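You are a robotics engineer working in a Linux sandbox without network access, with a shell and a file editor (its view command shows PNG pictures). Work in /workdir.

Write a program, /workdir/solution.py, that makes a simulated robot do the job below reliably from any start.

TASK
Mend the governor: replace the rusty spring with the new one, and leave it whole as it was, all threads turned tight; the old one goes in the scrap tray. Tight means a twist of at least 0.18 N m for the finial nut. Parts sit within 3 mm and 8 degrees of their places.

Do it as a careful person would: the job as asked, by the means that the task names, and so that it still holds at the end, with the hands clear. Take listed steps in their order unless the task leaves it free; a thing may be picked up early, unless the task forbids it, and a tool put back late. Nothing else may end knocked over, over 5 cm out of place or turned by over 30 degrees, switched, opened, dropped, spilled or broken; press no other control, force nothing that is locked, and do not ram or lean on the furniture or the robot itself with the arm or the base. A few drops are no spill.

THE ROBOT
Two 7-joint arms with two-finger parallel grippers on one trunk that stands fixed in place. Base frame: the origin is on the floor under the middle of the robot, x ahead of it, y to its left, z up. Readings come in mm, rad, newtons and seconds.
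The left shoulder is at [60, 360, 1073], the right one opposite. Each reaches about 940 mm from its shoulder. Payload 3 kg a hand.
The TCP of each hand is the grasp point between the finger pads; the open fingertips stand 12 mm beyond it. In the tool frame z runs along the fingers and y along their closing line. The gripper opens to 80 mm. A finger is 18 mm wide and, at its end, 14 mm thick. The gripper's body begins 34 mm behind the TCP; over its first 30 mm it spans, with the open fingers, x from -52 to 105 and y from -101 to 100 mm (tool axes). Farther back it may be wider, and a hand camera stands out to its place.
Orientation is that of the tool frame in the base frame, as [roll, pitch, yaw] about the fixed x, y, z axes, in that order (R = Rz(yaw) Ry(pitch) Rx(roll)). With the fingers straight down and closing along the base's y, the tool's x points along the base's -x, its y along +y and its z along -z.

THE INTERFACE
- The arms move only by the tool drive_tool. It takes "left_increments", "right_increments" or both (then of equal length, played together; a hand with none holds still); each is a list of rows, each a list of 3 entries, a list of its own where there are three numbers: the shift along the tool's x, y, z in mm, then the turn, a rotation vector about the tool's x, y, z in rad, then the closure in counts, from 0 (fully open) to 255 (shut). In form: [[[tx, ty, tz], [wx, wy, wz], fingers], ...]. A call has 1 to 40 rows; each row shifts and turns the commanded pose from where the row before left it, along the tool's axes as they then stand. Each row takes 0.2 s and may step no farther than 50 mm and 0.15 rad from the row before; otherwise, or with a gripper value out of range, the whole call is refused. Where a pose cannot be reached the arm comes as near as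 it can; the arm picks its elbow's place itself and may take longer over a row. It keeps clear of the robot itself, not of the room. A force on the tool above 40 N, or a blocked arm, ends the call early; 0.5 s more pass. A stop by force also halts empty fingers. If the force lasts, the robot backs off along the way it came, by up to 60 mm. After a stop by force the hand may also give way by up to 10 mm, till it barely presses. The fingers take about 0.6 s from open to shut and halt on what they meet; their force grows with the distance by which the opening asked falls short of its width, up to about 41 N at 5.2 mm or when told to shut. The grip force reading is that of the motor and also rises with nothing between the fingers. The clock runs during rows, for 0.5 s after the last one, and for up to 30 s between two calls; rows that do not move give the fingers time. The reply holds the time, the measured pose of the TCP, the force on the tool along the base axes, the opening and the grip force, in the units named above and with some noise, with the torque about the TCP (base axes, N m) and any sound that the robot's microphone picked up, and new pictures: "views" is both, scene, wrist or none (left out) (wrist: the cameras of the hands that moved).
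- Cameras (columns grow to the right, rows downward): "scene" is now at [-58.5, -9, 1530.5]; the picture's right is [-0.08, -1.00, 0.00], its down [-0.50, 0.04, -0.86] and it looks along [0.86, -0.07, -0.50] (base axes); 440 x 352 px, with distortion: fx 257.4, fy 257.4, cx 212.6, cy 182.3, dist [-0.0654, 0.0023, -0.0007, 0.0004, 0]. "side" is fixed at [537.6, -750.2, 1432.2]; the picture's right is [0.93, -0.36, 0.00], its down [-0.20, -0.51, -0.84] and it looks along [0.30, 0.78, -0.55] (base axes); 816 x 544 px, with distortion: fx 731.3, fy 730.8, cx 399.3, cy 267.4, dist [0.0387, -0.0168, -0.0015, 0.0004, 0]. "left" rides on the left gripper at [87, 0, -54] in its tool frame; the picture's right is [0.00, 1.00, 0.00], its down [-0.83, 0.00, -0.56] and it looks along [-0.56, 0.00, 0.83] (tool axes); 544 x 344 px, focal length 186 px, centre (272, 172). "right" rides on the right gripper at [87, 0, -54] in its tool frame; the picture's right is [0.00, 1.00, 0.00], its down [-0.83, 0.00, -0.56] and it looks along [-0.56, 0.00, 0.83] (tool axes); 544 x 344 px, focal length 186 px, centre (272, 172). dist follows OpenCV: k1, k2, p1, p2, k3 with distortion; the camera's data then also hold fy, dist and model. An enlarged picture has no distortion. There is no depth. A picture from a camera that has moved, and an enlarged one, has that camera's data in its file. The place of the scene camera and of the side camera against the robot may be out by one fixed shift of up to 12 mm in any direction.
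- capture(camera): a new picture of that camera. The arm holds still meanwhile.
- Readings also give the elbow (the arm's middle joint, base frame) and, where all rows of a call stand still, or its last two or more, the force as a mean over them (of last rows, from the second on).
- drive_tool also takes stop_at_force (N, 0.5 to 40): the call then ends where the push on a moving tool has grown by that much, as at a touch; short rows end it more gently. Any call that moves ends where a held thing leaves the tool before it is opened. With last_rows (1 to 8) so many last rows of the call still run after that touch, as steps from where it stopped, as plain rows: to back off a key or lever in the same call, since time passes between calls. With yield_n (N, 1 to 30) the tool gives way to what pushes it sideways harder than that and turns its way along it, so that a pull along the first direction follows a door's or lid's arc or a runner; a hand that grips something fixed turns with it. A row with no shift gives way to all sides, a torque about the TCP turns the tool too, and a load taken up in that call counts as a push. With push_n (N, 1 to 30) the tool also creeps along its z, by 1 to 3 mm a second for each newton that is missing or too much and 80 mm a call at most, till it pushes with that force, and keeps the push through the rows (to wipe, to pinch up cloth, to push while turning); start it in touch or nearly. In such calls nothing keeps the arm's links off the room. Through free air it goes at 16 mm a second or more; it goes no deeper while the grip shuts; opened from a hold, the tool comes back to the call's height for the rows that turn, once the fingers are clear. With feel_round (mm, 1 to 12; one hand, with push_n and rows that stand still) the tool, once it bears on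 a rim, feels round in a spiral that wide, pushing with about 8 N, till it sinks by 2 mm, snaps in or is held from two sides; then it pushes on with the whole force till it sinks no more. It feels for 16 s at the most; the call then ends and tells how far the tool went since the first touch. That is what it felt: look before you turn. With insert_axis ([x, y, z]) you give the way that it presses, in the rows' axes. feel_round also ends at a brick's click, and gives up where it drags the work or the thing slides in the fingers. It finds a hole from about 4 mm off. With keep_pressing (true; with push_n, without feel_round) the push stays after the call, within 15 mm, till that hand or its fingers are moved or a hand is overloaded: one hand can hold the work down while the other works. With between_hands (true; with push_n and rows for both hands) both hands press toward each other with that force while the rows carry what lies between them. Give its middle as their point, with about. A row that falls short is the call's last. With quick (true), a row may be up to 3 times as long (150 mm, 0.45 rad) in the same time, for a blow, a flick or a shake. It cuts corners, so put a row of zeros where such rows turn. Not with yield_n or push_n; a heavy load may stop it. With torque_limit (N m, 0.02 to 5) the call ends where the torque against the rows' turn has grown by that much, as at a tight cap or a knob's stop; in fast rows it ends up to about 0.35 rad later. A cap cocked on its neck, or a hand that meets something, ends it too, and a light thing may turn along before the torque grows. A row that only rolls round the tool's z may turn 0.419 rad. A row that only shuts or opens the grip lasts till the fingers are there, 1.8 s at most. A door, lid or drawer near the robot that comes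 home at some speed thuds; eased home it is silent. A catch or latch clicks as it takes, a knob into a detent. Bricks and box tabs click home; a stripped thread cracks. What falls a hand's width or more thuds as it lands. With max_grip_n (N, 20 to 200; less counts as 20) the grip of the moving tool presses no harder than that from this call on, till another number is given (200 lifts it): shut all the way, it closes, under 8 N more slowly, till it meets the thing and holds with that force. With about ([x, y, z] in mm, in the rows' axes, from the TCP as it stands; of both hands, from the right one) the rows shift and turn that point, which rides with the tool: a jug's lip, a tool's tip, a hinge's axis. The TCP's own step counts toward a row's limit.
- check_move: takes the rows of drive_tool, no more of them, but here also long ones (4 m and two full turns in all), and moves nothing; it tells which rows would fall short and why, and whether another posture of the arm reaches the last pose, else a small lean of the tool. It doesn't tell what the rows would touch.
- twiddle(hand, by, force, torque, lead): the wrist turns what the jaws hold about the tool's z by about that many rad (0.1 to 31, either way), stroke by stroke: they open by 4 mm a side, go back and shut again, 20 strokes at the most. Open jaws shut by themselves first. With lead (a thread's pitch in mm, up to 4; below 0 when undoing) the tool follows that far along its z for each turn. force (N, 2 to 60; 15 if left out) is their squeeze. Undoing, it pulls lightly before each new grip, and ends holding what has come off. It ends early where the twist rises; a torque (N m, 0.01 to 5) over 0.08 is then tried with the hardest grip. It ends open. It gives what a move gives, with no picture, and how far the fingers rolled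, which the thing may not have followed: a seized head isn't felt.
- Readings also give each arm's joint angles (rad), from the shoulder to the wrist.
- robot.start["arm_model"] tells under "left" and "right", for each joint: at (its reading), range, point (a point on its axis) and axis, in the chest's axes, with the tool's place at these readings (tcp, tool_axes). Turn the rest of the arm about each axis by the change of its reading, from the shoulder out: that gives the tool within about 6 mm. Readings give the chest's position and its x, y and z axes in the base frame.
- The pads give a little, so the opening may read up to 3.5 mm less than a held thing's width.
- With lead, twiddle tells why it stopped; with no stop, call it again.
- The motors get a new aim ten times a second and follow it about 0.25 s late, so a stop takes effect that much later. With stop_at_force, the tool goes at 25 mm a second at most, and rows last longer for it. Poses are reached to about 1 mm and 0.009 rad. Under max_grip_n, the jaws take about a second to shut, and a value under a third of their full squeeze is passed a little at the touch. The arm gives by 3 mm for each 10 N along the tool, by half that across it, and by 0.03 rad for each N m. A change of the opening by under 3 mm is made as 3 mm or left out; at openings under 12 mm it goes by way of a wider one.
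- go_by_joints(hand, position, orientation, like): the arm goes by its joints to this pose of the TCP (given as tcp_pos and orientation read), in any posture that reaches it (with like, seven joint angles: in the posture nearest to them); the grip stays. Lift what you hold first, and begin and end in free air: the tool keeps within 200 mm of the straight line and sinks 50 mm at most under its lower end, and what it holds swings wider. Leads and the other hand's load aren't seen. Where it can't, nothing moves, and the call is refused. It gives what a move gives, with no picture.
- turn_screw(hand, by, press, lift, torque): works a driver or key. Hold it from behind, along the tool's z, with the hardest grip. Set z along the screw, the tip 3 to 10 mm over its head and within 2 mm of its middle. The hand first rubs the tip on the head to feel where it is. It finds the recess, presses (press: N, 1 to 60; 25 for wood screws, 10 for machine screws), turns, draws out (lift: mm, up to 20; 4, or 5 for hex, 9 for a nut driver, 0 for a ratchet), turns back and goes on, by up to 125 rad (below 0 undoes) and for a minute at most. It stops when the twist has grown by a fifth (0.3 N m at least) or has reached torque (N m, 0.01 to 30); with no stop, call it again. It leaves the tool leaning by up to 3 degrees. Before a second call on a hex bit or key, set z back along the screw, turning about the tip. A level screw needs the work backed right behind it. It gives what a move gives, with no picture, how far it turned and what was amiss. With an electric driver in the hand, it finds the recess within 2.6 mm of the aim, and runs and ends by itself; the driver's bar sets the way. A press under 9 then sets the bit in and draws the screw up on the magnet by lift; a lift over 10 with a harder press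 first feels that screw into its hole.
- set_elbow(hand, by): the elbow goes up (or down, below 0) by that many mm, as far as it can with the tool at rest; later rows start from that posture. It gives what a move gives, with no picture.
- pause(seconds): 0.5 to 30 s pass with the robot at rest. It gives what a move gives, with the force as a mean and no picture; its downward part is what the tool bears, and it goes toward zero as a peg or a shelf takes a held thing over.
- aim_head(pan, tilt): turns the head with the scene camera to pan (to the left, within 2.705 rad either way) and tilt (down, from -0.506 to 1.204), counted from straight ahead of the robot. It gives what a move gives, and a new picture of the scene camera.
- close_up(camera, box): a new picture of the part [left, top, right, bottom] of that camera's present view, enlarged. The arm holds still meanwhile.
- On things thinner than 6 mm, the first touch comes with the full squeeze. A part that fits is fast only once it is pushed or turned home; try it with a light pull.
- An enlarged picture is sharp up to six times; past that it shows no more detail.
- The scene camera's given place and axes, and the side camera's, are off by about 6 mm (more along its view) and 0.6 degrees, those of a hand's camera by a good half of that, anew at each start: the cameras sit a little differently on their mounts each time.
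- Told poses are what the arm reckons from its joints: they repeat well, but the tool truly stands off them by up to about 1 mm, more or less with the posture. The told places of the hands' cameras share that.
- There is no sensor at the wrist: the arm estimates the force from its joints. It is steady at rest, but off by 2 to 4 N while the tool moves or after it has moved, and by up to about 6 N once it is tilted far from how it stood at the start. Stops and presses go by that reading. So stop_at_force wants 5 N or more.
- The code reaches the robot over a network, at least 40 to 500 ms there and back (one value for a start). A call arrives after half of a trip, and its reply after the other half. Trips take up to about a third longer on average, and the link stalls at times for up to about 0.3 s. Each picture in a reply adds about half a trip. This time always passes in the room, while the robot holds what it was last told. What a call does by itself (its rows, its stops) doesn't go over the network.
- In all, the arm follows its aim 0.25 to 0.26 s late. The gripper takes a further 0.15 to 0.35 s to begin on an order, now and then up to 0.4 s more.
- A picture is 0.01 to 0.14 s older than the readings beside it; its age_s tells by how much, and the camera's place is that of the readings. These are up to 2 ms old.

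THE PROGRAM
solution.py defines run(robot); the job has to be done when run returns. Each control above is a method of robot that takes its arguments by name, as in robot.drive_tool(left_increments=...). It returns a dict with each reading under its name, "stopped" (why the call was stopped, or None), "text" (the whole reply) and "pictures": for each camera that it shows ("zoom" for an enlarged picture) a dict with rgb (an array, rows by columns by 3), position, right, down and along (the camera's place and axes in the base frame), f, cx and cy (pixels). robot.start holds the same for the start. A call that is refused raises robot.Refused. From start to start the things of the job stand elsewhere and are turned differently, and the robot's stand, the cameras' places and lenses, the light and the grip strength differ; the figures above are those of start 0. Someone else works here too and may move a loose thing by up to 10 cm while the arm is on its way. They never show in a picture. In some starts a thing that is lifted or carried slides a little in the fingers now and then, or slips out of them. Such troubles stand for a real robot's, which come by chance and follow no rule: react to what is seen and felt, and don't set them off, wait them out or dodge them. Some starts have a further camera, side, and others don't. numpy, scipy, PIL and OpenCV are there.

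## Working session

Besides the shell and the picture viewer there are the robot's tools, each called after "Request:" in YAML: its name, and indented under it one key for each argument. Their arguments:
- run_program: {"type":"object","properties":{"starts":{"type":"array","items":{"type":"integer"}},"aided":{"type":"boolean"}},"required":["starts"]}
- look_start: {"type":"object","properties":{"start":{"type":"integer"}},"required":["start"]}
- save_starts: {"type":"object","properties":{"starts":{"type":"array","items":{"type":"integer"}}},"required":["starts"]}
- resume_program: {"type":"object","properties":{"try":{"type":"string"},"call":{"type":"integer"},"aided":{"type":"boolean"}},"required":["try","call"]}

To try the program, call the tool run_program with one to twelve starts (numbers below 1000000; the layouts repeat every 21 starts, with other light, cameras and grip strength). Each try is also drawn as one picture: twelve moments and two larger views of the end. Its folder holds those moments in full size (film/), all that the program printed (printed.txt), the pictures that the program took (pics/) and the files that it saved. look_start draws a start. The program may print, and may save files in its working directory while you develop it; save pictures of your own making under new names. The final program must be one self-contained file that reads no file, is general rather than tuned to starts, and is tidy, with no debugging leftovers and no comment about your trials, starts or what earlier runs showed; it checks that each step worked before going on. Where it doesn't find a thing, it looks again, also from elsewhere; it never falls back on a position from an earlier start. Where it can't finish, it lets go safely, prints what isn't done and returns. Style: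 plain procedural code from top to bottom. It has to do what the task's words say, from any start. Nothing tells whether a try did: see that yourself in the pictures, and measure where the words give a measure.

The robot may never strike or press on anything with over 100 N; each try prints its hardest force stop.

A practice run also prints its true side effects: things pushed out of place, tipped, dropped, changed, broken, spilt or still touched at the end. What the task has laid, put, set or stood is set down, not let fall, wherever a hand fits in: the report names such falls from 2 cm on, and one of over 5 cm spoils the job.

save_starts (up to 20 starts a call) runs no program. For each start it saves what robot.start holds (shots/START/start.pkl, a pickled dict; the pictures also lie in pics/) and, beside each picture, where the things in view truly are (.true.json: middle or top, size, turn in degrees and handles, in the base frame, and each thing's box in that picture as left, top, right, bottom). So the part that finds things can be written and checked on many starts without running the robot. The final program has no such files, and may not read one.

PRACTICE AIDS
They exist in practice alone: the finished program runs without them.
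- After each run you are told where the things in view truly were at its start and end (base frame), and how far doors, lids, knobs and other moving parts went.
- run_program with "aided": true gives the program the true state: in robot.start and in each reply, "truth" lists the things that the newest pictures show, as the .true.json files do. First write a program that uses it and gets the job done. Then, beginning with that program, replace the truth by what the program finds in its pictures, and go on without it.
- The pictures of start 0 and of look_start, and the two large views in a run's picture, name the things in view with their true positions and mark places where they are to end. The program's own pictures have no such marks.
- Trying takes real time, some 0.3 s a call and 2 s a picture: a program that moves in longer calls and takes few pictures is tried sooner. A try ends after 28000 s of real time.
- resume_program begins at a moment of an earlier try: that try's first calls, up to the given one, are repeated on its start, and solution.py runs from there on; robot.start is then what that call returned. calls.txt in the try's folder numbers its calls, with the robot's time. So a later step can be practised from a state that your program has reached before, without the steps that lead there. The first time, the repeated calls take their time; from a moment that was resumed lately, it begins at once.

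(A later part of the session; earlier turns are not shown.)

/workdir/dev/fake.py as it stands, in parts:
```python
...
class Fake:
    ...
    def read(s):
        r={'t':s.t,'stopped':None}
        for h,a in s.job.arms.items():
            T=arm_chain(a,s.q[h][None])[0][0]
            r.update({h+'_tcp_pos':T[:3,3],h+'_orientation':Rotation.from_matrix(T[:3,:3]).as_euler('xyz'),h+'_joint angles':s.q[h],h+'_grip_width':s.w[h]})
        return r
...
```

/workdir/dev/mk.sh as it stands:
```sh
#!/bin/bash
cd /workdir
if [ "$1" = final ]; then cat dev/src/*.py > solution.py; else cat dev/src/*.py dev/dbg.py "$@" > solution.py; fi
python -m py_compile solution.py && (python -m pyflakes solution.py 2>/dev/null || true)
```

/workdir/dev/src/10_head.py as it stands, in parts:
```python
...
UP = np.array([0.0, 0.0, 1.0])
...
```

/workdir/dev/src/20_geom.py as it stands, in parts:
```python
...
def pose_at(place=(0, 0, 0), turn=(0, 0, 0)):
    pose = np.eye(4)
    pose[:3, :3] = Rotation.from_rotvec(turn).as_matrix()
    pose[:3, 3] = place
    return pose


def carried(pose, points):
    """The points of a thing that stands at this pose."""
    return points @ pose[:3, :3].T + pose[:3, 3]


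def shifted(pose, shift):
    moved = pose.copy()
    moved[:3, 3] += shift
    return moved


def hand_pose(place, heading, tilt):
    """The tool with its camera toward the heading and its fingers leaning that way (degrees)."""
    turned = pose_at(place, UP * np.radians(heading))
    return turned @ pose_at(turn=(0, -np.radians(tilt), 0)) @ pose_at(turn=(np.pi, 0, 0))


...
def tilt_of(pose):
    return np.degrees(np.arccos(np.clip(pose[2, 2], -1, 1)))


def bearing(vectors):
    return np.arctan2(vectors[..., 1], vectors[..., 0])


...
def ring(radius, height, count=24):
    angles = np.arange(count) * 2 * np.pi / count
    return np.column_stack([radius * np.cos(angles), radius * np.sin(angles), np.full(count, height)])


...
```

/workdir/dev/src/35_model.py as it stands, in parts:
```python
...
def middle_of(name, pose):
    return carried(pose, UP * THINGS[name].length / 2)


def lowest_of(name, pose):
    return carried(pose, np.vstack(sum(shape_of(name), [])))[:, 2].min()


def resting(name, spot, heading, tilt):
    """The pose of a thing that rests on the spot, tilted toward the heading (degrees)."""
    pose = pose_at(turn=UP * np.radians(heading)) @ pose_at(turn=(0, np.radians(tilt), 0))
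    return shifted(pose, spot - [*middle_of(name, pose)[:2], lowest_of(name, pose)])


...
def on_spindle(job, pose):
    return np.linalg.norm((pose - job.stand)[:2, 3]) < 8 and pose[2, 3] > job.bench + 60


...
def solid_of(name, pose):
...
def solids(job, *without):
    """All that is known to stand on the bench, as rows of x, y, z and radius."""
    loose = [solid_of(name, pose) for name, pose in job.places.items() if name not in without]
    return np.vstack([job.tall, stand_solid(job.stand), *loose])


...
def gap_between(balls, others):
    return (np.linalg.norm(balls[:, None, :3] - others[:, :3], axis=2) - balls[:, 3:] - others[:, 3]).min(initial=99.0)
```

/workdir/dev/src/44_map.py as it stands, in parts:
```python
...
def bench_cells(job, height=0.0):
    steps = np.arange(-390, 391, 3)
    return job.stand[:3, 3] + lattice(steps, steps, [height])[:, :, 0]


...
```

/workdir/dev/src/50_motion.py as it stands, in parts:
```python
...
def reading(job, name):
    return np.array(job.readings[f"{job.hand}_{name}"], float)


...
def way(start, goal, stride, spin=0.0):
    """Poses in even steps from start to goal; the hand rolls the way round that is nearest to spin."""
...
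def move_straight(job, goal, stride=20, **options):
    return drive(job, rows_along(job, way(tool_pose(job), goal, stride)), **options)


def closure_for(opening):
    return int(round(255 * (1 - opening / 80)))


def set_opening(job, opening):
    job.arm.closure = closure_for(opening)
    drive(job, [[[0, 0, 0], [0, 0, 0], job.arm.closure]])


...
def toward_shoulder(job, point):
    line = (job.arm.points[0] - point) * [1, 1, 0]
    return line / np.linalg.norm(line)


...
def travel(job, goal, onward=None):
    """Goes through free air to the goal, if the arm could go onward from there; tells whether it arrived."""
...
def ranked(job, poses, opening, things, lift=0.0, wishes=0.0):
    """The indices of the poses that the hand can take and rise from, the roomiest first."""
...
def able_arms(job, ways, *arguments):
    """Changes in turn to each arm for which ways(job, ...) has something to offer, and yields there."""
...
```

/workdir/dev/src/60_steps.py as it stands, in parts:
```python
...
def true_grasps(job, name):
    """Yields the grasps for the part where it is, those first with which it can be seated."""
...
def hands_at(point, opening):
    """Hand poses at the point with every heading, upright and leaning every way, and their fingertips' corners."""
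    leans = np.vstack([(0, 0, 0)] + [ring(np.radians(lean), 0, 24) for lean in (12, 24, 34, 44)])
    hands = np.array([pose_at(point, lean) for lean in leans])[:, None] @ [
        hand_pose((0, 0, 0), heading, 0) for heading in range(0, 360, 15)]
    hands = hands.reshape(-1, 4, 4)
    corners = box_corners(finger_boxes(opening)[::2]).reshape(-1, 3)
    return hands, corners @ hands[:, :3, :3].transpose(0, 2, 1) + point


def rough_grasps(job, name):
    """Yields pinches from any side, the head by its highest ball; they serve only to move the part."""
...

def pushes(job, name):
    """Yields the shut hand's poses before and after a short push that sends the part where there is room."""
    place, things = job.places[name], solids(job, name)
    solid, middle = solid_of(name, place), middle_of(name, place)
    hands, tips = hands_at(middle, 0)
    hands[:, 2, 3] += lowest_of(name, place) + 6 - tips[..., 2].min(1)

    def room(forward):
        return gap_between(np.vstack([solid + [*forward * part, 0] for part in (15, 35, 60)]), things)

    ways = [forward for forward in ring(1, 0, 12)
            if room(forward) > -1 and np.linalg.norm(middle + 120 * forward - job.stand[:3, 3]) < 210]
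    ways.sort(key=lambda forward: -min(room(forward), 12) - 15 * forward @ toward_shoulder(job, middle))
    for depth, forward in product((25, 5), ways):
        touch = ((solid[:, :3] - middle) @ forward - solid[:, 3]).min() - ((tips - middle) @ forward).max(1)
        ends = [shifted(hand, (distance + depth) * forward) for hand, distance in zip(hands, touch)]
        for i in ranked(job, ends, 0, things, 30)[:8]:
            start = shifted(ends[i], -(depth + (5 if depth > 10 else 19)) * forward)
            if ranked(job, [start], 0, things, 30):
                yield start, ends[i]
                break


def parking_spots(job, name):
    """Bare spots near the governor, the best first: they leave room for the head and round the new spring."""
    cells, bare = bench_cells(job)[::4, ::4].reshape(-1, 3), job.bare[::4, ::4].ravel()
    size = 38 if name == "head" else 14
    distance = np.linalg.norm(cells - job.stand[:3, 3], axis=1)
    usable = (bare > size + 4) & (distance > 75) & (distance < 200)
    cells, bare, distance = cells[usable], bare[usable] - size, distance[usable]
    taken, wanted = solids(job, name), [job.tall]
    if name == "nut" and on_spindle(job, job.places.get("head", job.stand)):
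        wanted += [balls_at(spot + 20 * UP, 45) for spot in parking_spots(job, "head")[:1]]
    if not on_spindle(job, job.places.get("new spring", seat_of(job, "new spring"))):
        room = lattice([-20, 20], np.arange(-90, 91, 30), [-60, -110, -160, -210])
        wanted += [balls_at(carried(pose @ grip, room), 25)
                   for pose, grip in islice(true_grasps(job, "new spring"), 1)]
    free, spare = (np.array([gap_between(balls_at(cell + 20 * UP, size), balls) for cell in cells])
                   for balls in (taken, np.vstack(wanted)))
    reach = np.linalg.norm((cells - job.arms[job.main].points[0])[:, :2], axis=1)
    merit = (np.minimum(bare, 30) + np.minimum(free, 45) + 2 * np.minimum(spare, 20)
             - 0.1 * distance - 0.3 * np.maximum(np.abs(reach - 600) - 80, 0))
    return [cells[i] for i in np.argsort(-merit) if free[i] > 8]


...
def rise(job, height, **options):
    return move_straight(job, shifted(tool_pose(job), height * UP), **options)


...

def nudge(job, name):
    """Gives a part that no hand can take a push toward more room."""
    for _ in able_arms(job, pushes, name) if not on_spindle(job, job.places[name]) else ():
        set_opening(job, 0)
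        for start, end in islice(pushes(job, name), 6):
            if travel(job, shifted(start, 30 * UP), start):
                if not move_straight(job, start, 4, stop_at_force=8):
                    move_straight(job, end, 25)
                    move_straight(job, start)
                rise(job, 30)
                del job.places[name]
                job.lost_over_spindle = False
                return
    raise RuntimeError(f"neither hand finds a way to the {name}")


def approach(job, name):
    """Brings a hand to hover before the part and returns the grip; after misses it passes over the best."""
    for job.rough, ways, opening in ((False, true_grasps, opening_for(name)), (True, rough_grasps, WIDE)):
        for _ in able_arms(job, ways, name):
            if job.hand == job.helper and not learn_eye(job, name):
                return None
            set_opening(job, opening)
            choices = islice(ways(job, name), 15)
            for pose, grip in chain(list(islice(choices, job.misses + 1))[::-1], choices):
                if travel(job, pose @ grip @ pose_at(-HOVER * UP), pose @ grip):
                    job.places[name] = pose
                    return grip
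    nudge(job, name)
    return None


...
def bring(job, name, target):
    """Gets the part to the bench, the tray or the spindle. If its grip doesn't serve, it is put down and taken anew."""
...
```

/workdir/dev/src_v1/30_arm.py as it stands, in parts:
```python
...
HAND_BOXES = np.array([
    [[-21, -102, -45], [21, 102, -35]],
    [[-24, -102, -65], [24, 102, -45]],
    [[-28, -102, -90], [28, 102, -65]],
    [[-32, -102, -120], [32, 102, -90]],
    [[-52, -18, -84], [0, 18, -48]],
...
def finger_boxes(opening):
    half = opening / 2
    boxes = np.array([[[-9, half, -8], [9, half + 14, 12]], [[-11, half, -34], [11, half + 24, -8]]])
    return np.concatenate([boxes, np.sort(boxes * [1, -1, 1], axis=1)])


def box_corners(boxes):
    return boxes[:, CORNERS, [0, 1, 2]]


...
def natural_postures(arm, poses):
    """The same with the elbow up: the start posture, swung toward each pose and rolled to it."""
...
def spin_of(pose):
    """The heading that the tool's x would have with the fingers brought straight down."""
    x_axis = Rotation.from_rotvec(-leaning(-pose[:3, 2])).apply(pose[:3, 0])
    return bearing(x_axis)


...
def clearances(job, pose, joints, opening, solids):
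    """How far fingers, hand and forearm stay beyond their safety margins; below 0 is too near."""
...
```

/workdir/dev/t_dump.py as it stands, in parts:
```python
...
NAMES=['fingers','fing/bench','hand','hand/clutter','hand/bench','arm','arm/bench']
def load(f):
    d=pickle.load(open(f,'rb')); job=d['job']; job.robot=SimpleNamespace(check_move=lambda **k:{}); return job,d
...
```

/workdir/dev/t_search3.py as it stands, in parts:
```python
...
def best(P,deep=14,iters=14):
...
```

```bash
cd /workdir; cp -r dev/src dev/src_v2; python3 - <<'E'
p='dev/src/60_steps.py'; s=open(p).read()
a=s.index("def pushes(job, name):"); b=s.index("def parking_spots(job, name):")
s=s[:a]+'''def shifts_to_room(job, name):
    """Free ways for the part over the bench, first those after which it can be taken.

    A lying part goes only along its axis or across it.
    """
    place, things = job.places[name], solids(job, name)
    solid, middle = solid_of(name, place), middle_of(name, place)
    ways = carried(pose_at(turn=UP * bearing(place[:3, 2])), ring(1, 0, 4 if tilt_of(place) > 60 else 12))
    cells, rated = bench_cells(job), []
    for length, forward in product((80, 55, 30, 15), ways):
        shift = length * forward
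        gaps = [gap_between(solid + [*forward * part, 0], things) for part in np.arange(length, 10, -10)]
        bare = job.bare.ravel()[np.linalg.norm(cells - middle - shift, axis=2).argmin()]
        if min(gaps) > -1 and (bare > 25 or length < 40):
            there = SimpleNamespace(**{**vars(job), "places": {**job.places, name: shifted(place, shift)}})
            taken = next(chain(true_grasps(there, name), rough_grasps(there, name)), None) is not None
            rated.append((100 * taken + min(gaps[0], 40) + 15 * forward @ toward_shoulder(job, middle), shift))
    return [shift for _, shift in sorted(rated, key=lambda pair: -pair[0])]


def pushes(job, name):
    """Yields an opening and the hand's first and last pose for a push with shut fingers, or with one of two."""
    place, things = job.places[name], solids(job, name)
    solid, middle = solid_of(name, place), middle_of(name, place)
    for shift, opening in product(shifts_to_room(job, name), (0, 80)):
        hands, tips = hands_at(middle, opening)
        tips, forward = tips[:, :8] if opening else tips, shift / np.linalg.norm(shift)
        offsets = middle - tips.mean(1)
        offsets[:, 2] = lowest_of(name, place) + 6 - tips[..., 2].min(1)
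        behind = ((solid[:, :3] - middle) @ forward - solid[:, 3]).min() - 5
        offsets += np.outer(behind - ((tips + offsets[:, None] - middle) @ forward).max(1), forward)
        starts = [shifted(hand, offset) for hand, offset in zip(hands, offsets)]
        ends = [shifted(start, shift + 5 * forward) for start in starts]
        for i in ranked(job, ends, opening, things, 30)[:20]:
            if all(ranked(job, [pose], opening, things, 30) for pose in way(starts[i], ends[i], 15)):
                yield opening, starts[i], ends[i]
                break


'''+s[b:]
a=s.index("def nudge(job, name):"); b=s.index("def approach(job, name):")
s=s[:a]+'''def nudge(job, name):
    """Pushes a part that no hand can take toward more room."""
    for _ in able_arms(job, pushes, name) if not on_spindle(job, job.places[name]) else ():
        for opening, start, end in islice(pushes(job, name), 6):
            set_opening(job, opening)
            if travel(job, shifted(start, 30 * UP), start):
                if not move_straight(job, start, 4, stop_at_force=8):
                    move_straight(job, end, 6, stop_at_force=10)
                rise(job, 30)
                del job.places[name]
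                job.lost_over_spindle = False
                return
    raise RuntimeError(f"neither hand finds a way to the {name}")


'''+s[b:]
open(p,'w').write(s)
E
cat > dev/t_push2.py <<'E'
exec(open('dev/t_dump.py').read().split("if __name__")[0])
job,d=load('runs/032_start0/dump02_fail.pkl'); job.misses=0; name='new spring'
job.places[name]=resting(name,np.array([float(sys.argv[1]),float(sys.argv[2]),job.bench]),float(sys.argv[3]),90)
t0=time.time(); print([s[:2].round() for s in shifts_to_room(job,name)], time.time()-t0)
for o,a,b in islice(pushes(job,name),8):
    print(o,a[:3,3],(b-a)[:2,3],'tilt',round(180-tilt_of(a)),'toward',round(np.degrees(bearing(a[:3,2]))),'head',round(np.degrees(spin_of(a))),f'{time.time()-t0:.0f}s',flush=True)
E
python3 dev/t_push2.py 866.5 -128 2
```

```text
[array([-3., 80.]), array([-2., 55.]), array([30.,  1.]), array([  1., -30.]), array([  1., -15.]), array([15.,  1.]), array([-15.,  -1.]), array([-1., 30.]), array([-1., 15.]), array([55.,  2.]), array([80.,  3.])] 10.799000978469849
```

```bash
cd /workdir; cat > dev/t_push3.py <<'E'
exec(open('dev/t_dump.py').read().split("if __name__")[0])
job,d=load('runs/032_start0/dump02_fail.pkl'); job.misses=0; name='new spring'
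place=job.places[name]=resting(name,np.array([866.5,-128,job.bench]),2,90)
things=solids(job,name); solid, middle = solid_of(name, place), middle_of(name, place)
cells=bench_cells(job)
for y in range(-20,-281,-20): print(y,[int(job.bare.ravel()[np.linalg.norm(cells-[x,y,740],axis=2).argmin()]) for x in range(820,940,15)])
for forward in (np.array([0,1.,0]),np.array([0,-1.,0])):
  for opening in (0,40,80):
    hands, tips = hands_at(middle, opening)
    tips = tips[:, :8] if opening else tips
    offsets = middle - tips.mean(1)
    offsets[:, 2] = lowest_of(name, place) + 6 - tips[..., 2].min(1)
    behind = ((solid[:, :3] - middle) @ forward - solid[:, 3]).min() - 5
    offsets += np.outer(behind - ((tips + offsets[:, None] - middle) @ forward).max(1), forward)
    starts = [shifted(hand, offset) for hand, offset in zip(hands, offsets)]
    for lift in (30,0):
        alive=np.arange(len(starts)); out=[]
        for L in range(0,90,10):
            alive=alive[ranked(job,[shifted(starts[i],L*forward) for i in alive],opening,things,lift)] if len(alive) else alive
            out.append(len(alive))
        print(forward[:2],opening,lift,out,flush=True)
E
python3 dev/t_push3.py
```

```text
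-20 [12, 27, 42, 57, 72, 87, 72, 57]
-40 [12, 27, 42, 57, 72, 87, 75, 60]
-60 [19, 32, 45, 59, 74, 82, 81, 69]
-80 [34, 42, 42, 48, 57, 68, 80, 80]
-100 [19, 21, 22, 31, 44, 57, 72, 74]
-120 [3, 4, 9, 24, 39, 54, 60, 63]
-140 [0, 0, 9, 24, 39, 39, 39, 44]
-160 [0, 0, 9, 22, 21, 18, 18, 27]
-180 [0, 0, 9, 8, 3, 0, 4, 18]
-200 [3, 12, 15, 8, 0, 0, 4, 16]
-220 [24, 28, 31, 21, 18, 21, 21, 29]
-240 [40, 44, 45, 37, 36, 39, 39, 44]
-260 [27, 27, 27, 27, 27, 34, 44, 56]
-280 [6, 6, 6, 6, 8, 20, 34, 48]
[0. 1.] 0 30 [0, 0, 0, 0, 0, 0, 0, 0, 0]
[0. 1.] 0 0 [0, 0, 0, 0, 0, 0, 0, 0, 0]
[0. 1.] 40 30 [0, 0, 0, 0, 0, 0, 0, 0, 0]
[0. 1.] 40 0 [0, 0, 0, 0, 0, 0, 0, 0, 0]
[0. 1.] 80 30 [0, 0, 0, 0, 0, 0, 0, 0, 0]
[0. 1.] 80 0 [0, 0, 0, 0, 0, 0, 0, 0, 0]
[ 0. -1.] 0 30 [2, 0, 0, 0, 0, 0, 0, 0, 0]
[ 0. -1.] 0 0 [2, 0, 0, 0, 0, 0, 0, 0, 0]
[ 0. -1.] 40 30 [0, 0, 0, 0, 0, 0, 0, 0, 0]
[ 0. -1.] 40 0 [0, 0, 0, 0, 0, 0, 0, 0, 0]
[ 0. -1.] 80 30 [0, 0, 0, 0, 0, 0, 0, 0, 0]
[ 0. -1.] 80 0 [0, 0, 0, 0, 0, 0, 0, 0, 0]
```

```bash
cd /workdir; cat > dev/t_push4.py <<'E'
exec(open('dev/t_dump.py').read().split("if __name__")[0])
job,d=load('runs/032_start0/dump02_fail.pkl'); job.misses=0; name='new spring'
place=job.places[name]=resting(name,np.array([866.5,-128,job.bench]),2,90)
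things=solids(job,name); solid, middle = solid_of(name, place), middle_of(name, place)
print(job.arm.points, job.arm.limits)
for forward in (np.array([0,1.,0]),np.array([0,-1.,0])):
  for opening in (0,40,80):
    hands, tips = hands_at(middle, opening)
    tips = tips[:, :8] if opening else tips
    offsets = middle - tips.mean(1)
    offsets[:, 2] = lowest_of(name, place) + 6 - tips[..., 2].min(1)
    behind = ((solid[:, :3] - middle) @ forward - solid[:, 3]).min() - 5
    offsets += np.outer(behind - ((tips + offsets[:, None] - middle) @ forward).max(1), forward)
    starts = np.array([shifted(hand, offset) for hand, offset in zip(hands, offsets)])
    q,room=natural_postures(job.arm,starts)
    C=np.array([clearances(job,p,j,opening,things) for p,j in zip(starts,q)])
    free=C.min(1)>0; print(forward[:2],opening,'reach',(room>0.03).sum(),'free',free.sum())
    for i in sorted(np.flatnonzero(free),key=lambda i:-room[i])[:3]: a=starts[i]; print('   free',a[:3,3],'tilt',round(180-tilt_of(a)),'to',round(np.degrees(bearing(a[:3,2]))),'head',round(np.degrees(spin_of(a))),'room',room[i].round(2),q[i])
    for i in sorted(np.flatnonzero(room>0.03),key=lambda i:-C[i].min())[:3]: a=starts[i]; print('   reach',a[:3,3],'tilt',round(180-tilt_of(a)),'to',round(np.degrees(bearing(a[:3,2]))),'head',round(np.degrees(spin_of(a))),'room',room[i].round(2),[(NAMES[k],C[i,k].round(1)) for k in np.flatnonzero(C[i]<0)])
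E
python3 dev/t_push4.py
```

```text
[[  59.9 -359.9 1073.1]
 [  59.9 -359.9 1073.1]
 [ -41.3 -368.9 1372.3]
 [  35.7 -355.5 1398.8]
 [ 419.4 -293.6 1342.2]
 [ 419.4 -293.6 1342.2]
 [ 506.3 -280.  1235.2]] [[-2.86  2.86]
 [-1.73  1.73]
 [-2.86  2.86]
 [ 0.1   3.04]
 [-2.86  2.86]
 [-0.58  3.12]
 [-3.65  2.08]]
[0. 1.] 0 reach 687 free 25
   free [ 866.29 -163.53  762.34] tilt 24 to 75 head 165 room -0.03 [0.15 1.47 0.08 0.53 0.36 1.01 0.24]
   free [ 866.29 -161.91  763.09] tilt 24 to 75 head 180 room -0.04 [ 0.15  1.47  0.08  0.52  0.36  1.01 -0.02]
   free [ 866.5  -161.8   762.34] tilt 24 to 90 head 180 room -1.0 [0.11 1.57 0.23 0.32 0.19 1.21 0.05]
   reach [ 866.09 -163.37  763.09] tilt 24 to 60 head 165 room 0.32 [('hand', np.float64(-0.8)), ('arm', np.float64(-3.8))]
   reach [ 866.09 -161.78  763.41] tilt 24 to 60 head 180 room 0.32 [('arm', np.float64(-5.2))]
   reach [ 866.09 -162.99  763.26] tilt 24 to 60 head -165 room 0.32 [('hand', np.float64(-7.0)), ('arm', np.float64(-4.1))]
[0. 1.] 40 reach 668 free 7
   free [ 880.   -140.21  774.61] tilt 34 to 90 head -30 room -1.0 [ 0.09  1.59  0.32  0.3   0.26  1.21 -2.63]
   free [ 873.49 -136.75  775.3 ] tilt 34 to 90 head -15 room -1.0 [ 0.09  1.58  0.33  0.31  0.26  1.21 -2.89]
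   free [ 861.   -136.92  774.65] tilt 34 to 105 head 15 room -1.0 [ 0.08  1.59  0.36  0.27  0.19  1.38 -3.35]
   reach [ 879.3  -180.12  760.31] tilt 24 to 30 head -150 room 0.43 [('hand', np.float64(-8.0)), ('arm', np.float64(-4.4))]
   reach [ 884.36 -176.98  763.76] tilt 24 to 30 head -135 room 0.37 [('hand', np.float64(-8.0)), ('arm', np.float64(-6.2))]
   reach [ 879.85 -180.45  758.08] tilt 24 to 45 head -150 room 0.33 [('fing/bench', np.float64(-6.8)), ('hand', np.float64(-8.0))]
[0. 1.] 80 reach 672 free 28
   free [ 854.74 -199.21  759.29] tilt 12 to 165 head 165 room -1.0 [0.17 1.55 0.07 0.26 0.02 1.51 0.43]
   free [ 855.02 -198.62  762.14] tilt 12 to 180 head 165 room -1.0 [ 0.18  1.55  0.04  0.25 -0.    1.53  0.45]
   free [ 866.92 -198.13  759.29] tilt 12 to 180 head 180 room -1.0 [ 0.18  1.56  0.04  0.24 -0.01  1.53  0.19]
   reach [ 866.36 -198.74  757.08] tilt 12 to 15 head 180 room 0.3 [('fing/bench', np.float64(-0.6)), ('hand', np.float64(-0.5))]
   reach [ 874.89 -126.72  791.83] tilt 44 to 75 head -15 room 0.12 [('hand', np.float64(-0.8))]
   reach [ 877.98 -198.62  762.14] tilt 12 to 0 head -165 room 0.08 [('hand', np.float64(-5.6)), ('arm', np.float64(-3.8))]
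[ 0. -1.] 0 reach 462 free 188
   free [865.71 -98.16 763.41] tilt 24 to -15 head 105 room 0.23 [ 0.47  1.37 -0.27  0.78 -0.01  0.68  1.77]
   free [ 865.71 -101.39  763.09] tilt 24 to -15 head 90 room 0.15 [ 0.57  1.4  -0.49  0.79  0.29  0.68  1.93]
   free [866.61 -93.22 760.8 ] tilt 12 to -105 head 30 room -1.0 [ 0.37  1.57 -0.05  0.24 -0.1   1.44 -3.29]
   reach [ 865.71 -101.39  763.09] tilt 24 to -15 head 90 room 0.15 []
   reach [865.71 -98.16 763.41] tilt 24 to -15 head 105 room 0.23 []
   reach [865.53 -95.93 764.73] tilt 34 to -30 head 105 room 0.14 [('hand', np.float64(-0.5)), ('hand/clutter', np.float64(-0.7)), ('hand/bench', np.float64(-0.6))]
[ 0. -1.] 40 reach 491 free 100
   free [859.74 -75.68 758.15] tilt 12 to -150 head 15 room -1.0 [ 0.35  1.57  0.01  0.22 -0.04  1.54 -3.05]
   free [853.36 -76.81 759.29] tilt 12 to -150 head 30 room -1.0 [ 0.35  1.56  0.02  0.23 -0.05  1.54 -3.31]
   free [847.9  -80.25 761.06] tilt 12 to -150 head 45 room -1.0 [ 0.34  1.56  0.04  0.23 -0.08  1.54 -3.57]
   reach [887.64 -91.57 774.61] tilt 34 to -15 head -75 room 0.1 [('hand/clutter', np.float64(-6.0))]
   reach [852.8  -77.12 758.08] tilt 24 to 15 head 30 room 0.41 [('fing/bench', np.float64(-6.8)), ('hand', np.float64(-0.3)), ('arm', np.float64(-1.5))]
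   reach [865.69 -77.91 760.31] tilt 24 to 0 head 0 room 0.22 [('hand', np.float64(-7.0))]
[ 0. -1.] 80 reach 522 free 134
   free [866.5  -57.91 757.68] tilt 0 to -90 head 0 room -1.0 [ 0.35  1.57  0.02  0.27 -0.02  1.3  -2.78]
   free [854.34 -57.42 757.68] tilt 0 to -75 head 15 room -1.0 [ 0.36  1.56  0.03  0.28 -0.03  1.29 -3.04]
   free [843.   -60.64 757.68] tilt 0 to -60 head 30 room -1.0 [ 0.36  1.56  0.05  0.29 -0.05  1.29 -3.29]
   reach [842.3  -59.4  760.31] tilt 24 to 30 head 30 room 0.43 [('fingers', np.float64(-2.7)), ('hand', np.float64(-0.9))]
   reach [852.32 -57.24 770.8 ] tilt 24 to 45 head 15 room 0.31 [('hand', np.float64(-1.6)), ('arm', np.float64(-4.2))]
   reach [833.14 -66.47 757.08] tilt 12 to 30 head 45 room 0.19 [('fingers', np.float64(-4.5)), ('fing/bench', np.float64(-0.6))]
```

```bash
cd /workdir; cat > dev/t_opt.py <<'E'
exec(open('dev/t_dump.py').read().split("if __name__")[0])
job,d=load('runs/032_start0/dump02_fail.pkl'); job.misses=0; name='new spring'
place=job.places[name]=resting(name,np.array([866.5,-128,job.bench]),2,90)
things=solids(job,name); solid, middle = solid_of(name, place), middle_of(name, place)
rng=np.random.default_rng(0)
def evaluate(X,opening):
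    P=np.array([pose_at(middle,(x[0],x[1],0))@hand_pose((0,0,0),np.degrees(x[2]),0)@pose_at((x[3],x[4],-x[5])) for x in X])
    q,room=natural_postures(job.arm,P)
    C=np.array([clearances(job,p,j,opening,things) if r>-0.5 else np.full(7,-50.) for p,j,r in zip(P,q,room)])
    return P,q,room,C,np.minimum(C.min(1),room*100)
for opening,h0 in ((32,0),(32,180),(36,90),(36,-90),(44,45),(44,135),(44,-45),(44,-135)):
    lo=np.array([-0.8,-0.8,np.radians(h0-25),-10,-4,0]); hi=np.array([0.8,0.8,np.radians(h0+25),10,4,10])
    X=rng.uniform(lo,hi,(1500,6))
    for it in range(7):
        P,q,room,C,S=evaluate(X,opening); best=np.argsort(-S)[:25]; i=best[0]; keep=(P[i],q[i],room[i],C[i],S[i],X[i])
        X=np.clip(np.vstack([X[best],X[rng.choice(best,250)]+rng.normal(size=(250,6))*(hi-lo)*0.08*0.7**it]),lo,hi)
    a,qq,r,c,s,x=keep
    print(opening,h0,'score',s.round(1),'tilt',round(180-tilt_of(a)),'to',round(np.degrees(bearing(a[:3,2]))),'head',round(np.degrees(spin_of(a))),'ytilt',a[2,1].round(2),'off',x[3:],'room',r.round(2),c.round(1),flush=True)
E
python3 dev/t_opt.py
```

```text
32 0 score -7.0 tilt 30 to -33 head -10 ytilt 0.2 off [10.   -3.68  8.06] room 0.07 [22.   0.7 -7.  19.2 16.  -6.7 38.4]
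32 180 score -7.1 tilt 34 to -38 head 169 ytilt -0.25 off [-9.41  1.01  9.4 ] room 0.11 [18.4  0.4 -7.1 11.5  7.   0.8 35.8]
36 90 score -8.0 tilt 35 to 75 head 65 ytilt -0.1 off [2.16 1.94 9.36] room 0.03 [-0.7  4.3 -8.   8.  20.1 -7.2 31. ]
36 -90 score -8.0 tilt 37 to 77 head -112 ytilt 0.09 off [-6.92  1.3   9.4 ] room -0.01 [-1.9 38.3 -8.  10.9 -1.5 -7.7 32.9]
44 45 score -8.0 tilt 34 to 76 head 70 ytilt -0.06 off [-0.78  1.67  9.42] room 0.0 [-4.5 -0.5 -8.   9.  21.4 -6.1 30.6]
44 135 score -8.0 tilt 39 to -46 head 133 ytilt 0.01 off [-3.98 -0.06 10.  ] room -0.06 [-0.9 49.  -8.  -8.  -7.6 15.3 28.7]
44 -45 score -8.0 tilt 57 to -42 head -55 ytilt -0.18 off [ 9.31 -2.88  9.4 ] room 0.19 [-0.4 26.5 -8.  -8.  -2.2  2.2  7.8]
44 -135 score -8.0 tilt 37 to 73 head -115 ytilt 0.09 off [-2.71 -1.23 10.  ] room 0.16 [-4.1 11.7 -8.   7.7 -5.4 -7.  29.8]
```

```bash
cd /workdir; cat > dev/t_opt2.py <<'E'
exec(open('dev/t_dump.py').read().split("if __name__")[0])
job,d=load('runs/032_start0/dump02_fail.pkl'); job.misses=0; name='new spring'
place=job.places[name]=resting(name,np.array([866.5,-128,job.bench]),2,90)
things=solids(job,name); solid, middle = solid_of(name, place), middle_of(name, place)
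leans = np.vstack([(0, 0, 0)] + [ring(np.radians(lean), 0, 36) for lean in (8,14,20,26,32,38,44,52)])
hands = (np.array([pose_at(middle, lean) for lean in leans])[:, None] @ [hand_pose((0, 0, 0), heading, 0) for heading in range(0, 360, 15)]).reshape(-1,4,4)
opening=int(sys.argv[1]); corners = box_corners(finger_boxes(opening)[::2]).reshape(-1, 3)[:8 if opening else 16]
corners=corners[corners[:,2]>0]
tips=corners @ hands[:, :3, :3].transpose(0, 2, 1) + middle
off=middle-tips.mean(1); off[:,2]=job.bench+7-tips[...,2].min(1)
hands[:,:3,3]+=off
allc = box_corners(np.concatenate([HAND_BOXES, finger_boxes(opening)])).reshape(-1, 3)
hands=hands[(hands[:, 2, :3] @ allc.T).min(1) + hands[:, 2, 3] > job.bench + 1]
for y in range(-180,-79,10):
    P=hands.copy(); P[:,1,3]+=y+128
    q,room=natural_postures(job.arm,P); ok=np.flatnonzero(room>0.03)
    C=np.array([clearances(job,P[i],q[i],opening,things).min() for i in ok])
    out=[]
    for side in (1,-1):
        k=[(c,i) for c,i in zip(C,ok) if side*(carried(P[i],-150*UP)[1]+155)>0]
        if not k: out.append('-'); continue
        c,i=max(k); a=P[i]; out.append(f"side {side:+d} n {sum(c>0 for c,_ in k):3d} best {c:5.1f} tilt {180-tilt_of(a):2.0f} to {np.degrees(bearing(a[:3,2])):4.0f} head {np.degrees(spin_of(a)):4.0f}")
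    print(y,' | '.join(out),flush=True)
E
(python3 dev/t_opt2.py 0 > /tmp/o0.txt &  python3 dev/t_opt2.py 80 > /tmp/o80.txt; wait); cat /tmp/o0.txt; echo; cat /tmp/o80.txt
```

```text
-180 side +1 n   0 best -20.3 tilt 52 to  -50 head  -30 | side -1 n   4 best   2.4 tilt 14 to   60 head  180
-170 side +1 n   0 best -13.0 tilt 52 to  -50 head  -30 | side -1 n   4 best   1.3 tilt 20 to   60 head  165
-160 side +1 n   0 best  -8.0 tilt 44 to  -50 head  -75 | side -1 n   2 best   2.5 tilt 26 to   70 head  165
-150 side +1 n   0 best  -8.0 tilt 52 to  -40 head  -60 | side -1 n   0 best  -2.9 tilt 26 to   70 head  165
-140 side +1 n   0 best  -7.0 tilt 38 to  -40 head  180 | side -1 n   0 best  -7.0 tilt 32 to   70 head -165
-130 side +1 n   0 best  -2.1 tilt 32 to  -40 head  -90 | side -1 n   0 best  -8.0 tilt 38 to   70 head -120
-120 side +1 n   1 best   1.0 tilt 32 to  -40 head  -90 | side -1 n   0 best -10.6 tilt 38 to   70 head   30
-110 side +1 n   5 best   6.5 tilt 26 to  -30 head   90 | side -1 n   0 best -18.3 tilt 44 to   70 head   90
-100 side +1 n  16 best   7.4 tilt 26 to  -30 head  -75 | side -1 n   0 best -19.7 tilt 52 to   70 head   90
-90 side +1 n  23 best   7.2 tilt 20 to  -10 head   90 | side -1 n   0 best -28.2 tilt 52 to   70 head   90
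-80 side +1 n  27 best   8.6 tilt 32 to  -30 head  -60 | side -1 n   0 best -37.5 tilt 52 to   70 head   75

-180 side +1 n   0 best -13.0 tilt 52 to  -30 head  -30 | side -1 n  24 best   6.1 tilt  8 to  -50 head  165
-170 side +1 n   0 best -13.0 tilt 52 to  -20 head  -30 | side -1 n  14 best   4.5 tilt  8 to  -20 head  180
-160 side +1 n   0 best  -9.7 tilt 52 to  -30 head  -75 | side -1 n   5 best   3.1 tilt  8 to    0 head  180
-150 side +1 n   0 best  -8.0 tilt 52 to  -30 head  -75 | side -1 n   0 best  -0.3 tilt  8 to   20 head  180
-140 side +1 n   0 best  -7.0 tilt 20 to  -10 head   -0 | side -1 n   0 best  -7.0 tilt 20 to   40 head -150
-130 side +1 n   0 best  -4.4 tilt 14 to   10 head   15 | side -1 n   0 best  -7.0 tilt 20 to   40 head -150
-120 side +1 n   0 best  -0.3 tilt 14 to   20 head   15 | side -1 n   0 best  -8.0 tilt 38 to   50 head -120
-110 side +1 n   0 best  -0.4 tilt 14 to   30 head   30 | side -1 n   0 best -11.3 tilt 32 to   50 head -135
-100 side +1 n   4 best   2.8 tilt 14 to   40 head   30 | side -1 n   0 best -22.8 tilt 52 to   60 head  -75
-90 side +1 n   9 best   4.7 tilt 20 to   50 head   15 | side -1 n   0 best -24.4 tilt 52 to   50 head   45
-80 side +1 n  20 best   5.7 tilt 20 to   40 head   15 | side -1 n   0 best -32.7 tilt 52 to   60 head   30
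```

```bash
cd /workdir; python3 - <<'E'
p='dev/src/60_steps.py'; s=open(p).read()
s=s.replace("""[ring(np.radians(lean), 0, 24) for lean in (12, 24, 34, 44)])""","""[ring(np.radians(lean), 0, 36) for lean in (8, 14, 20, 26, 32, 38, 44)])""")
s=s.replace("for length, forward in product((80, 55, 30, 15), ways):","for length, forward in product((90, 55, 30, 15), ways):")
a=s.index("def pushes(job, name):"); b=s.index("def parking_spots(job, name):")
s=s[:a]+'''def pushes(job, name):
    """Yields the shut hand's first and last pose for a push, and the length of its rows.

    Where the hand can't follow a part that rolls, a short brisk push sends it on its way.
    """
    place, things = job.places[name], solids(job, name)
    solid, middle = solid_of(name, place), middle_of(name, place)
    hands, tips = hands_at(middle, 0)
    offsets = np.column_stack([-12 * hands[:, :2, 2], lowest_of(name, place) + 6 - tips[..., 2].min(1)])
    for shift in shifts_to_room(job, name):
        length = np.linalg.norm(shift)
        forward = shift / length
        rolls = length > 60 and tilt_of(place) > 60 and abs(forward @ place[:3, 2]) < 0.1
        touch = (solid[:, :3] @ forward - solid[:, 3]).min() - ((tips + offsets[:, None]) @ forward).max(1)
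        touching = [shifted(hand, offset) for hand, offset in zip(hands, offsets + np.outer(touch, forward))]
        for depth, run_up, stride in [(length, 5, 6)] + [(depth, 45 - depth, 50) for depth in (13, 10, 7) if rolls]:
            ends = [shifted(hand, depth * forward) for hand in touching]
            for i in ranked(job, ends, 0, things, 30)[:20]:
                start = shifted(touching[i], -run_up * forward)
                if all(ranked(job, [pose], 0, things, 30) for pose in way(start, ends[i], 15)):
                    yield start, ends[i], stride
                    break


'''+s[b:]
a=s.index("def nudge(job, name):"); b=s.index("def approach(job, name):")
s=s[:a]+'''def nudge(job, name):
    """Pushes a part that no hand can take toward more room."""
    for _ in able_arms(job, pushes, name) if not on_spindle(job, job.places[name]) else ():
        set_opening(job, 0)
        for start, end, stride in islice(pushes(job, name), 6):
            if travel(job, shifted(start, 30 * UP), start):
                if not move_straight(job, start, 4, stop_at_force=8):
                    move_straight(job, end, stride)
                    move_straight(job, shifted(end, 0.3 * (start - end)[:3, 3]))
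                rise(job, 30)
                del job.places[name]
                job.lost_over_spindle = False
                return
    raise RuntimeError(f"neither hand finds a way to the {name}")


'''+s[b:]
open(p,'w').write(s)
E
cat > dev/t_push2.py <<'E'
exec(open('dev/t_dump.py').read().split("if __name__")[0])
job,d=load('runs/032_start0/dump01_ready.pkl'); f,_=load('runs/032_start0/dump02_fail.pkl'); job.places=f.places; job.misses=0; name='new spring'
job.places[name]=resting(name,np.array([float(sys.argv[1]),float(sys.argv[2]),job.bench]),float(sys.argv[3]),90)
t0=time.time(); print([tuple(s[:2].round().astype(int).tolist()) for s in shifts_to_room(job,name)], round(time.time()-t0))
for a,b,o in islice(pushes(job,name),4):
    print(o,a[:3,3],b[:3,3],'tilt',round(180-tilt_of(a)),'toward',round(np.degrees(bearing(a[:3,2]))),'head',round(np.degrees(spin_of(a))),f'{time.time()-t0:.0f}s',flush=True)
E
python3 dev/t_push2.py 866.5 -128 2 > /tmp/a.txt & python3 dev/t_push2.py 860 -180 -8; wait; cat /tmp/a.txt
```

```text
[(-8, -54), (30, -4), (-2, -15), (-4, -30), (13, 89), (54, -8), (15, -2), (4, 30), (2, 15)] 26
50 [ 851.01 -239.61  761.26] [ 857.28 -195.05  761.26] tilt 14 toward 70 head 180 86s
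50 [ 850.13 -242.41  761.16] [ 856.39 -197.85  761.16] tilt 14 toward 60 head 165 92s
50 [ 849.71 -245.38  761.16] [ 855.98 -200.82  761.16] tilt 14 toward 60 head 165 98s
6 [ 854.77 -212.84  760.89] [ 859.65 -178.18  760.89] tilt 14 toward 70 head 165 115s
[(-3, 90), (-2, 55), (3, -90), (30, 1), (2, -55), (1, -30), (1, -15), (15, 1), (-15, -1), (-1, 30), (-1, 15), (55, 2)] 28
```

```bash
cd /workdir; cat > dev/t_push3.py <<'E'
exec(open('dev/t_dump.py').read().split("if __name__")[0])
job,d=load('runs/032_start0/dump01_ready.pkl'); f,_=load('runs/032_start0/dump02_fail.pkl'); job.places=f.places; job.misses=0; name='new spring'
place=job.places[name]=resting(name,np.array([866.5,-128,job.bench]),2,90)
things=solids(job,name); solid, middle = solid_of(name, place), middle_of(name, place)
hands, tips = hands_at(middle, 0)
forward=np.array([np.sin(np.radians(2)),-np.cos(np.radians(2)),0])
for back,h in ((12,6),(18,6),(12,9)):
  offsets = np.column_stack([-back * hands[:, :2, 2], lowest_of(name, place) + h - tips[..., 2].min(1)])
  touch = (solid[:, :3] @ forward - solid[:, 3]).min() - ((tips + offsets[:, None]) @ forward).max(1)
  touching = [shifted(hand, offset) for hand, offset in zip(hands, offsets + np.outer(touch, forward))]
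  for depth in (13,10,7,4):
    ends = [shifted(hand, depth * forward) for hand in touching]
    r=ranked(job, ends, 0, things, 30); out=[]
    for i in r[:6]:
        a=ends[i]; n=0
        while n<50 and ranked(job,[shifted(a,-n*forward)],0,things,30): n+=5
        out.append((round(180-tilt_of(a)),round(np.degrees(bearing(a[:3,2]))),round(np.degrees(spin_of(a))),a[:3,3].round().astype(int).tolist(),n-5))
    print(back,h,depth,out,flush=True)
E
python3 dev/t_push3.py; grep -v "^ *$" runs/030_start0/log.txt | tail -8 | cut -c1-250
```

```text
12 6 13 []
12 6 10 [(26, -30, 90, [862, -116, 764], 20), (32, -40, -90, [861, -114, 765], 5)]
12 6 7 [(26, -30, 90, [862, -113, 764], 20), (32, -40, -75, [861, -108, 764], 0), (32, -40, 105, [861, -108, 764], 0), (32, -40, -90, [861, -111, 765], 5)]
12 6 4 [(26, -30, -90, [861, -110, 764], 15), (26, -30, 90, [861, -110, 764], 15), (32, -40, 105, [861, -105, 764], 0), (32, -40, -90, [861, -108, 765], 0)]
18 6 13 [(26, -40, 90, [860, -118, 764], 0), (26, -40, -90, [860, -118, 764], 0)]
18 6 10 [(26, -30, 90, [859, -116, 764], 25), (32, -40, -90, [859, -114, 765], 5)]
18 6 7 [(26, -30, 90, [859, -113, 764], 20), (32, -40, -75, [859, -108, 764], 5), (32, -40, -90, [859, -111, 765], 0)]
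18 6 4 [(26, -30, -90, [859, -110, 764], 20), (26, -30, 90, [859, -110, 764], 20), (32, -40, -75, [859, -105, 764], 5), (32, -40, -90, [859, -108, 765], 0)]
12 9 13 [(32, -40, -90, [861, -117, 768], 10)]
12 9 10 [(32, -40, -90, [861, -114, 768], 10), (26, -30, 90, [862, -116, 767], 25)]
12 9 7 [(26, -30, 90, [862, -113, 767], 20), (32, -40, -90, [861, -111, 768], 5), (32, -40, 105, [861, -108, 767], 5), (32, -40, -75, [861, -108, 767], 0)]
12 9 4 [(26, -30, 90, [861, -110, 767], 20), (26, -30, -90, [861, -110, 767], 20), (32, -40, 105, [861, -105, 767], 0), (32, -40, -75, [861, -105, 767], 0), (32, -40, -90, [861, -108, 768], 0), (38, -40, -75, [860, -104, 768], 10)]
 421.7 #  7  ([866.0, -128.0, 751.0], -88.0, 90) tcp [862.5 -98.6 760.1] tilt 25 head 90 q [ 0.54  1.5  -0.5   0.58  0.15  0.85  2.04] w 0.0
 423.5 #  8  None tcp [ 867.7 -113.7  760.9] tilt 25 head 90 q [ 0.52  1.49 -0.49  0.6   0.15  0.84  2.  ] w 0.0
 423.5 #  9  ([856.0, -174.0, 751.0], 74.0, 90) tcp [ 867.7 -113.7  760.9] tilt 25 head 90 q [ 0.52  1.49 -0.49  0.6   0.15  0.84  2.  ] w 0.0
 426.5 # 11  ([856.0, -174.0, 751.0], 74.0, 90) tcp [ 867.6 -113.6  760.9] tilt 25 head 90 q [ 0.52  1.49 -0.49  0.6   0.15  0.84  2.  ] w 0.0
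 429.6 # 13  ([856.0, -174.0, 751.0], 74.0, 90) tcp [ 867.6 -113.6  760.9] tilt 25 head 90 q [ 0.52  1.49 -0.49  0.6   0.15  0.84  2.  ] w 0.0
 432.5 # 15  ([856.0, -174.0, 751.0], 74.0, 90) tcp [ 867.6 -113.6  760.9] tilt 25 head 90 q [ 0.52  1.49 -0.49  0.6   0.15  0.84  2.  ] w 0.0
 435.6 # 17  ([856.0, -174.0, 751.0], 74.0, 90) tcp [ 867.6 -113.6  760.9] tilt 25 head 90 q [ 0.52  1.49 -0.49  0.6   0.15  0.84  2.  ] w 0.0
 437.8 # 19  ([856.0, -174.0, 751.0], 74.0, 90) tcp [853.9 -88.9 784.4] tilt 25 head 90 q [ 0.64  1.37 -0.57  0.81  0.24  0.79  2.  ] w 0.0
```

```bash
cd /workdir; python3 - <<'E'
p='dev/src/60_steps.py'; s=open(p).read()
s=s.replace("""        for depth, run_up, stride in [(length, 5, 6)] + [(depth, 45 - depth, 50) for depth in (13, 10, 7) if rolls]:
""","""        brisk = [(depth, run_up, 50) for depth, run_up in ((16, 12), (10, 20), (8, 14)) if rolls]
        for depth, run_up, stride in [(length, 5, 6), *brisk]:
""")
s=s.replace("lowest_of(name, place) + 6 - tips[..., 2].min(1)])","lowest_of(name, place) + 8 - tips[..., 2].min(1)])")
open(p,'w').write(s)
E
cat > /tmp/x_l0.py <<'E'


def run(robot):
    job = _pickle.load(open('/workdir/runs/032_start0/dump01_ready.pkl', 'rb'))['job']
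    later = _pickle.load(open('/workdir/runs/032_start0/dump02_fail.pkl', 'rb'))['job']
    spring = job.places['new spring']
    job.places = {**later.places, 'new spring': spring}
    job.robot, job.readings, job.misses = robot, robot.start, 0
    job.arm.closure = closure_for(float(reading(job, 'grip_width')))
    try:
        bring(job, 'new spring', 'spindle')
    except RuntimeError as e:
        print(e)
E
dev/mk.sh /tmp/x_l0.py; sed -n '150,160p' runs/032_start0/calls.txt | cut -c1-100; python3 dev/t_push2.py 866.5 -128 2
```

```text
150 578.4 s capture
151 579.5 s check_move
152 583.1 s drive_tool
153 583.5 s close_up
154 584.4 s check_move
155 590.3 s drive_tool
156 590.6 s close_up
157 615.6 s drive_tool
158 638.5 s set_elbow
159 639.0 s check_move
160 640.3 s drive_tool
[(-3, 90), (-2, 55), (3, -90), (30, 1), (2, -55), (1, -30), (1, -15), (15, 1), (-15, -1), (-1, 30), (-1, 15), (55, 2)] 21
50 [860.77 -91.68 765.76] [ 861.54 -113.66  765.76] tilt 26 toward -30 head 90 84s
```

Request:
resume_program:
  try: "032_start0"
  call: 156
  aided: true

```text
start 0: the program ran to its end; ended at 704 s after 29 calls; force stops 0; side effects: none; picture: runs/033_start0/film.png
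truly, at the start (base frame, mm): spring middle [866.0, -128.0, 751.0], turned -88.0 degrees; governor sleeve middle [800.0, -155.0, 850.0], turned -90.0 degrees; three-ball governor head middle [805.0, -155.0, 886.0], turned -90.0 degrees; finial nut middle [800.0, -155.0, 925.0], turned -90.0 degrees; rusty spring middle [800.0, -155.0, 826.0], turned -90.0 degrees; scrap tray top [735.0, -5.0, 744.0], turned -90.0 degrees; pressure gauge middle [650.0, 114.0, 749.0], turned -82.0 degrees; brown card box right front ear middle [680.0, 202.0, 741.0], turned to -0.0 degrees (shut 90.0, open 0.0); brown card box inner wall middle [633.0, 315.0, 741.0], turned to 0.0 degrees (shut 90.0, open 0.0)
truly, at the end (base frame, mm): spring middle [867.0, -136.0, 751.0], turned -78.0 degrees; governor sleeve middle [638.0, -245.0, 750.0], turned -110.0 degrees; three-ball governor head middle [672.0, -149.0, 766.0], turned -80.0 degrees; finial nut middle [710.0, -235.0, 753.0], turned -151.0 degrees; rusty spring middle [730.0, -12.0, 758.0], turned -138.0 degrees; scrap tray top [735.0, -5.0, 744.0], turned -90.0 degrees; peg board middle [765.0, -310.0, 750.0], turned -90.0 degrees; scrap tray middle [735.0, -5.0, 752.0], turned -90.0 degrees; steam whistle middle [741.0, 114.0, 749.0], turned -100.0 degrees; pressure gauge middle [650.0, 114.0, 749.0], turned -82.0 degrees; red handwheel middle [825.0, 110.0, 749.0], turned -90.0 degrees; leaflet middle [1067.0, -163.0, 873.0], turned -89.0 degrees; bronze injector middle [904.0, 114.0, 749.0], turned -78.0 degrees; brown card box right front ear middle [680.0, 202.0, 741.0], turned to -0.0 degrees (shut 90.0, open 0.0); brown card box right side middle [770.0, 202.0, 741.0], turned to 0.0 degrees (shut 90.0, open 0.0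); brown card box right back ear middle [858.0, 202.0, 741.0], turned to 0.0 degrees (shut 90.0, open 0.0)
truly, parts that move: brown card box right front ear turns from 90 (shut) to 0 (open) degrees: -0 at the start, -0 to -0 on the way, -0 at the end; brown card box inner wall turns from 90 (shut) to 0 (open) degrees: 0 at the start, 0 to 0 on the way, 0 at the end; brown card box right side turns from 90 (shut) to 0 (open) degrees: 0 at the start, 0 to 0 on the way, 0 at the end; brown card box right back ear turns from 90 (shut) to 0 (open) degrees: 0 at the start, 0 to 0 on the way, 0 at the end; brown card box right lid wing turns from 90 (shut) to 0 (open) degrees: 0 at the start, 0 to 0 on the way, 0 at the end; brown card box front wall turns from 90 (shut) to 0 (open) degrees: -0 at the start, -0 to -0 on the way, -0 at the end; brown card box wall top turns from 90 (shut) to 0 (open) degrees: -0 at the start, -0 to -0 on the way, -0 at the end
neither hand finds a way to the new spring
```

```bash
cd /workdir; cut -c1-220 runs/033_start0/log.txt; tail -32 runs/033_start0/calls.txt | head -12 | cut -c1-200; ls runs/033_start0
```

```text
 590.6 #  0  bring new spring spindle
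 590.6 #  0    pick new spring
 590.6 #  0      nudge new spring
 654.0 #  2          > set_elbow {'hand': 'right', 'by': 25.172167871221973} tcp [669.1 -44.1 843.2] w 0.0 F [ 0.8  0.4 -2.2] |  [ 317.9 -279.9 1255.9]
 671.6 # 10      = pick held None tcp [ 861.7 -107.8  794.9] tilt 26 head 90 q [ 0.58  1.31 -0.47  0.85  0.1   0.76  2.02] w 0.0 cpu 127.8
 671.6 # 10    find new spring
 703.0 # 29        fit1 new spring found 1.00 mid [ 867.8 -136.2  750. ] tilt 90.0 moved [ 4.2  1.2 -5.2] | err [ 0.8 -0.2 -1. ] true tilt 90 yaw -78.0
 703.0 # 29        fit2 new spring found 0.98 mid [ 867.5 -136.2  750.5] tilt 90.0 moved [-0.3  0.   0. ] | err [ 0.5 -0.2 -0.5] true tilt 90 yaw -78.0
 703.0 # 29        fit3 new spring found 0.99 mid [ 867.8 -136.2  750. ] tilt 90.3 moved [-0. -0.  0.] | err [ 0.8 -0.2 -1. ] true tilt 90 yaw -78.0
 703.0 # 29    pick new spring
 703.0 # 29      nudge new spring
154 584.4 s check_move
155 590.3 s drive_tool
156 590.6 s close_up
157 622.3 s drive_tool
158 654.0 s set_elbow
159 654.6 s check_move
160 656.1 s drive_tool
161 663.4 s drive_tool
162 665.5 s drive_tool
163 668.0 s drive_tool
164 669.2 s drive_tool
165 670.3 s drive_tool
calls.txt
dump01_fail.pkl
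film
film.png
fit01.jpg
fit01.pkl
fit02.jpg
fit02.pkl
fit03.jpg
fit03.pkl
log.txt
pics
printed.txt
solution.py
```

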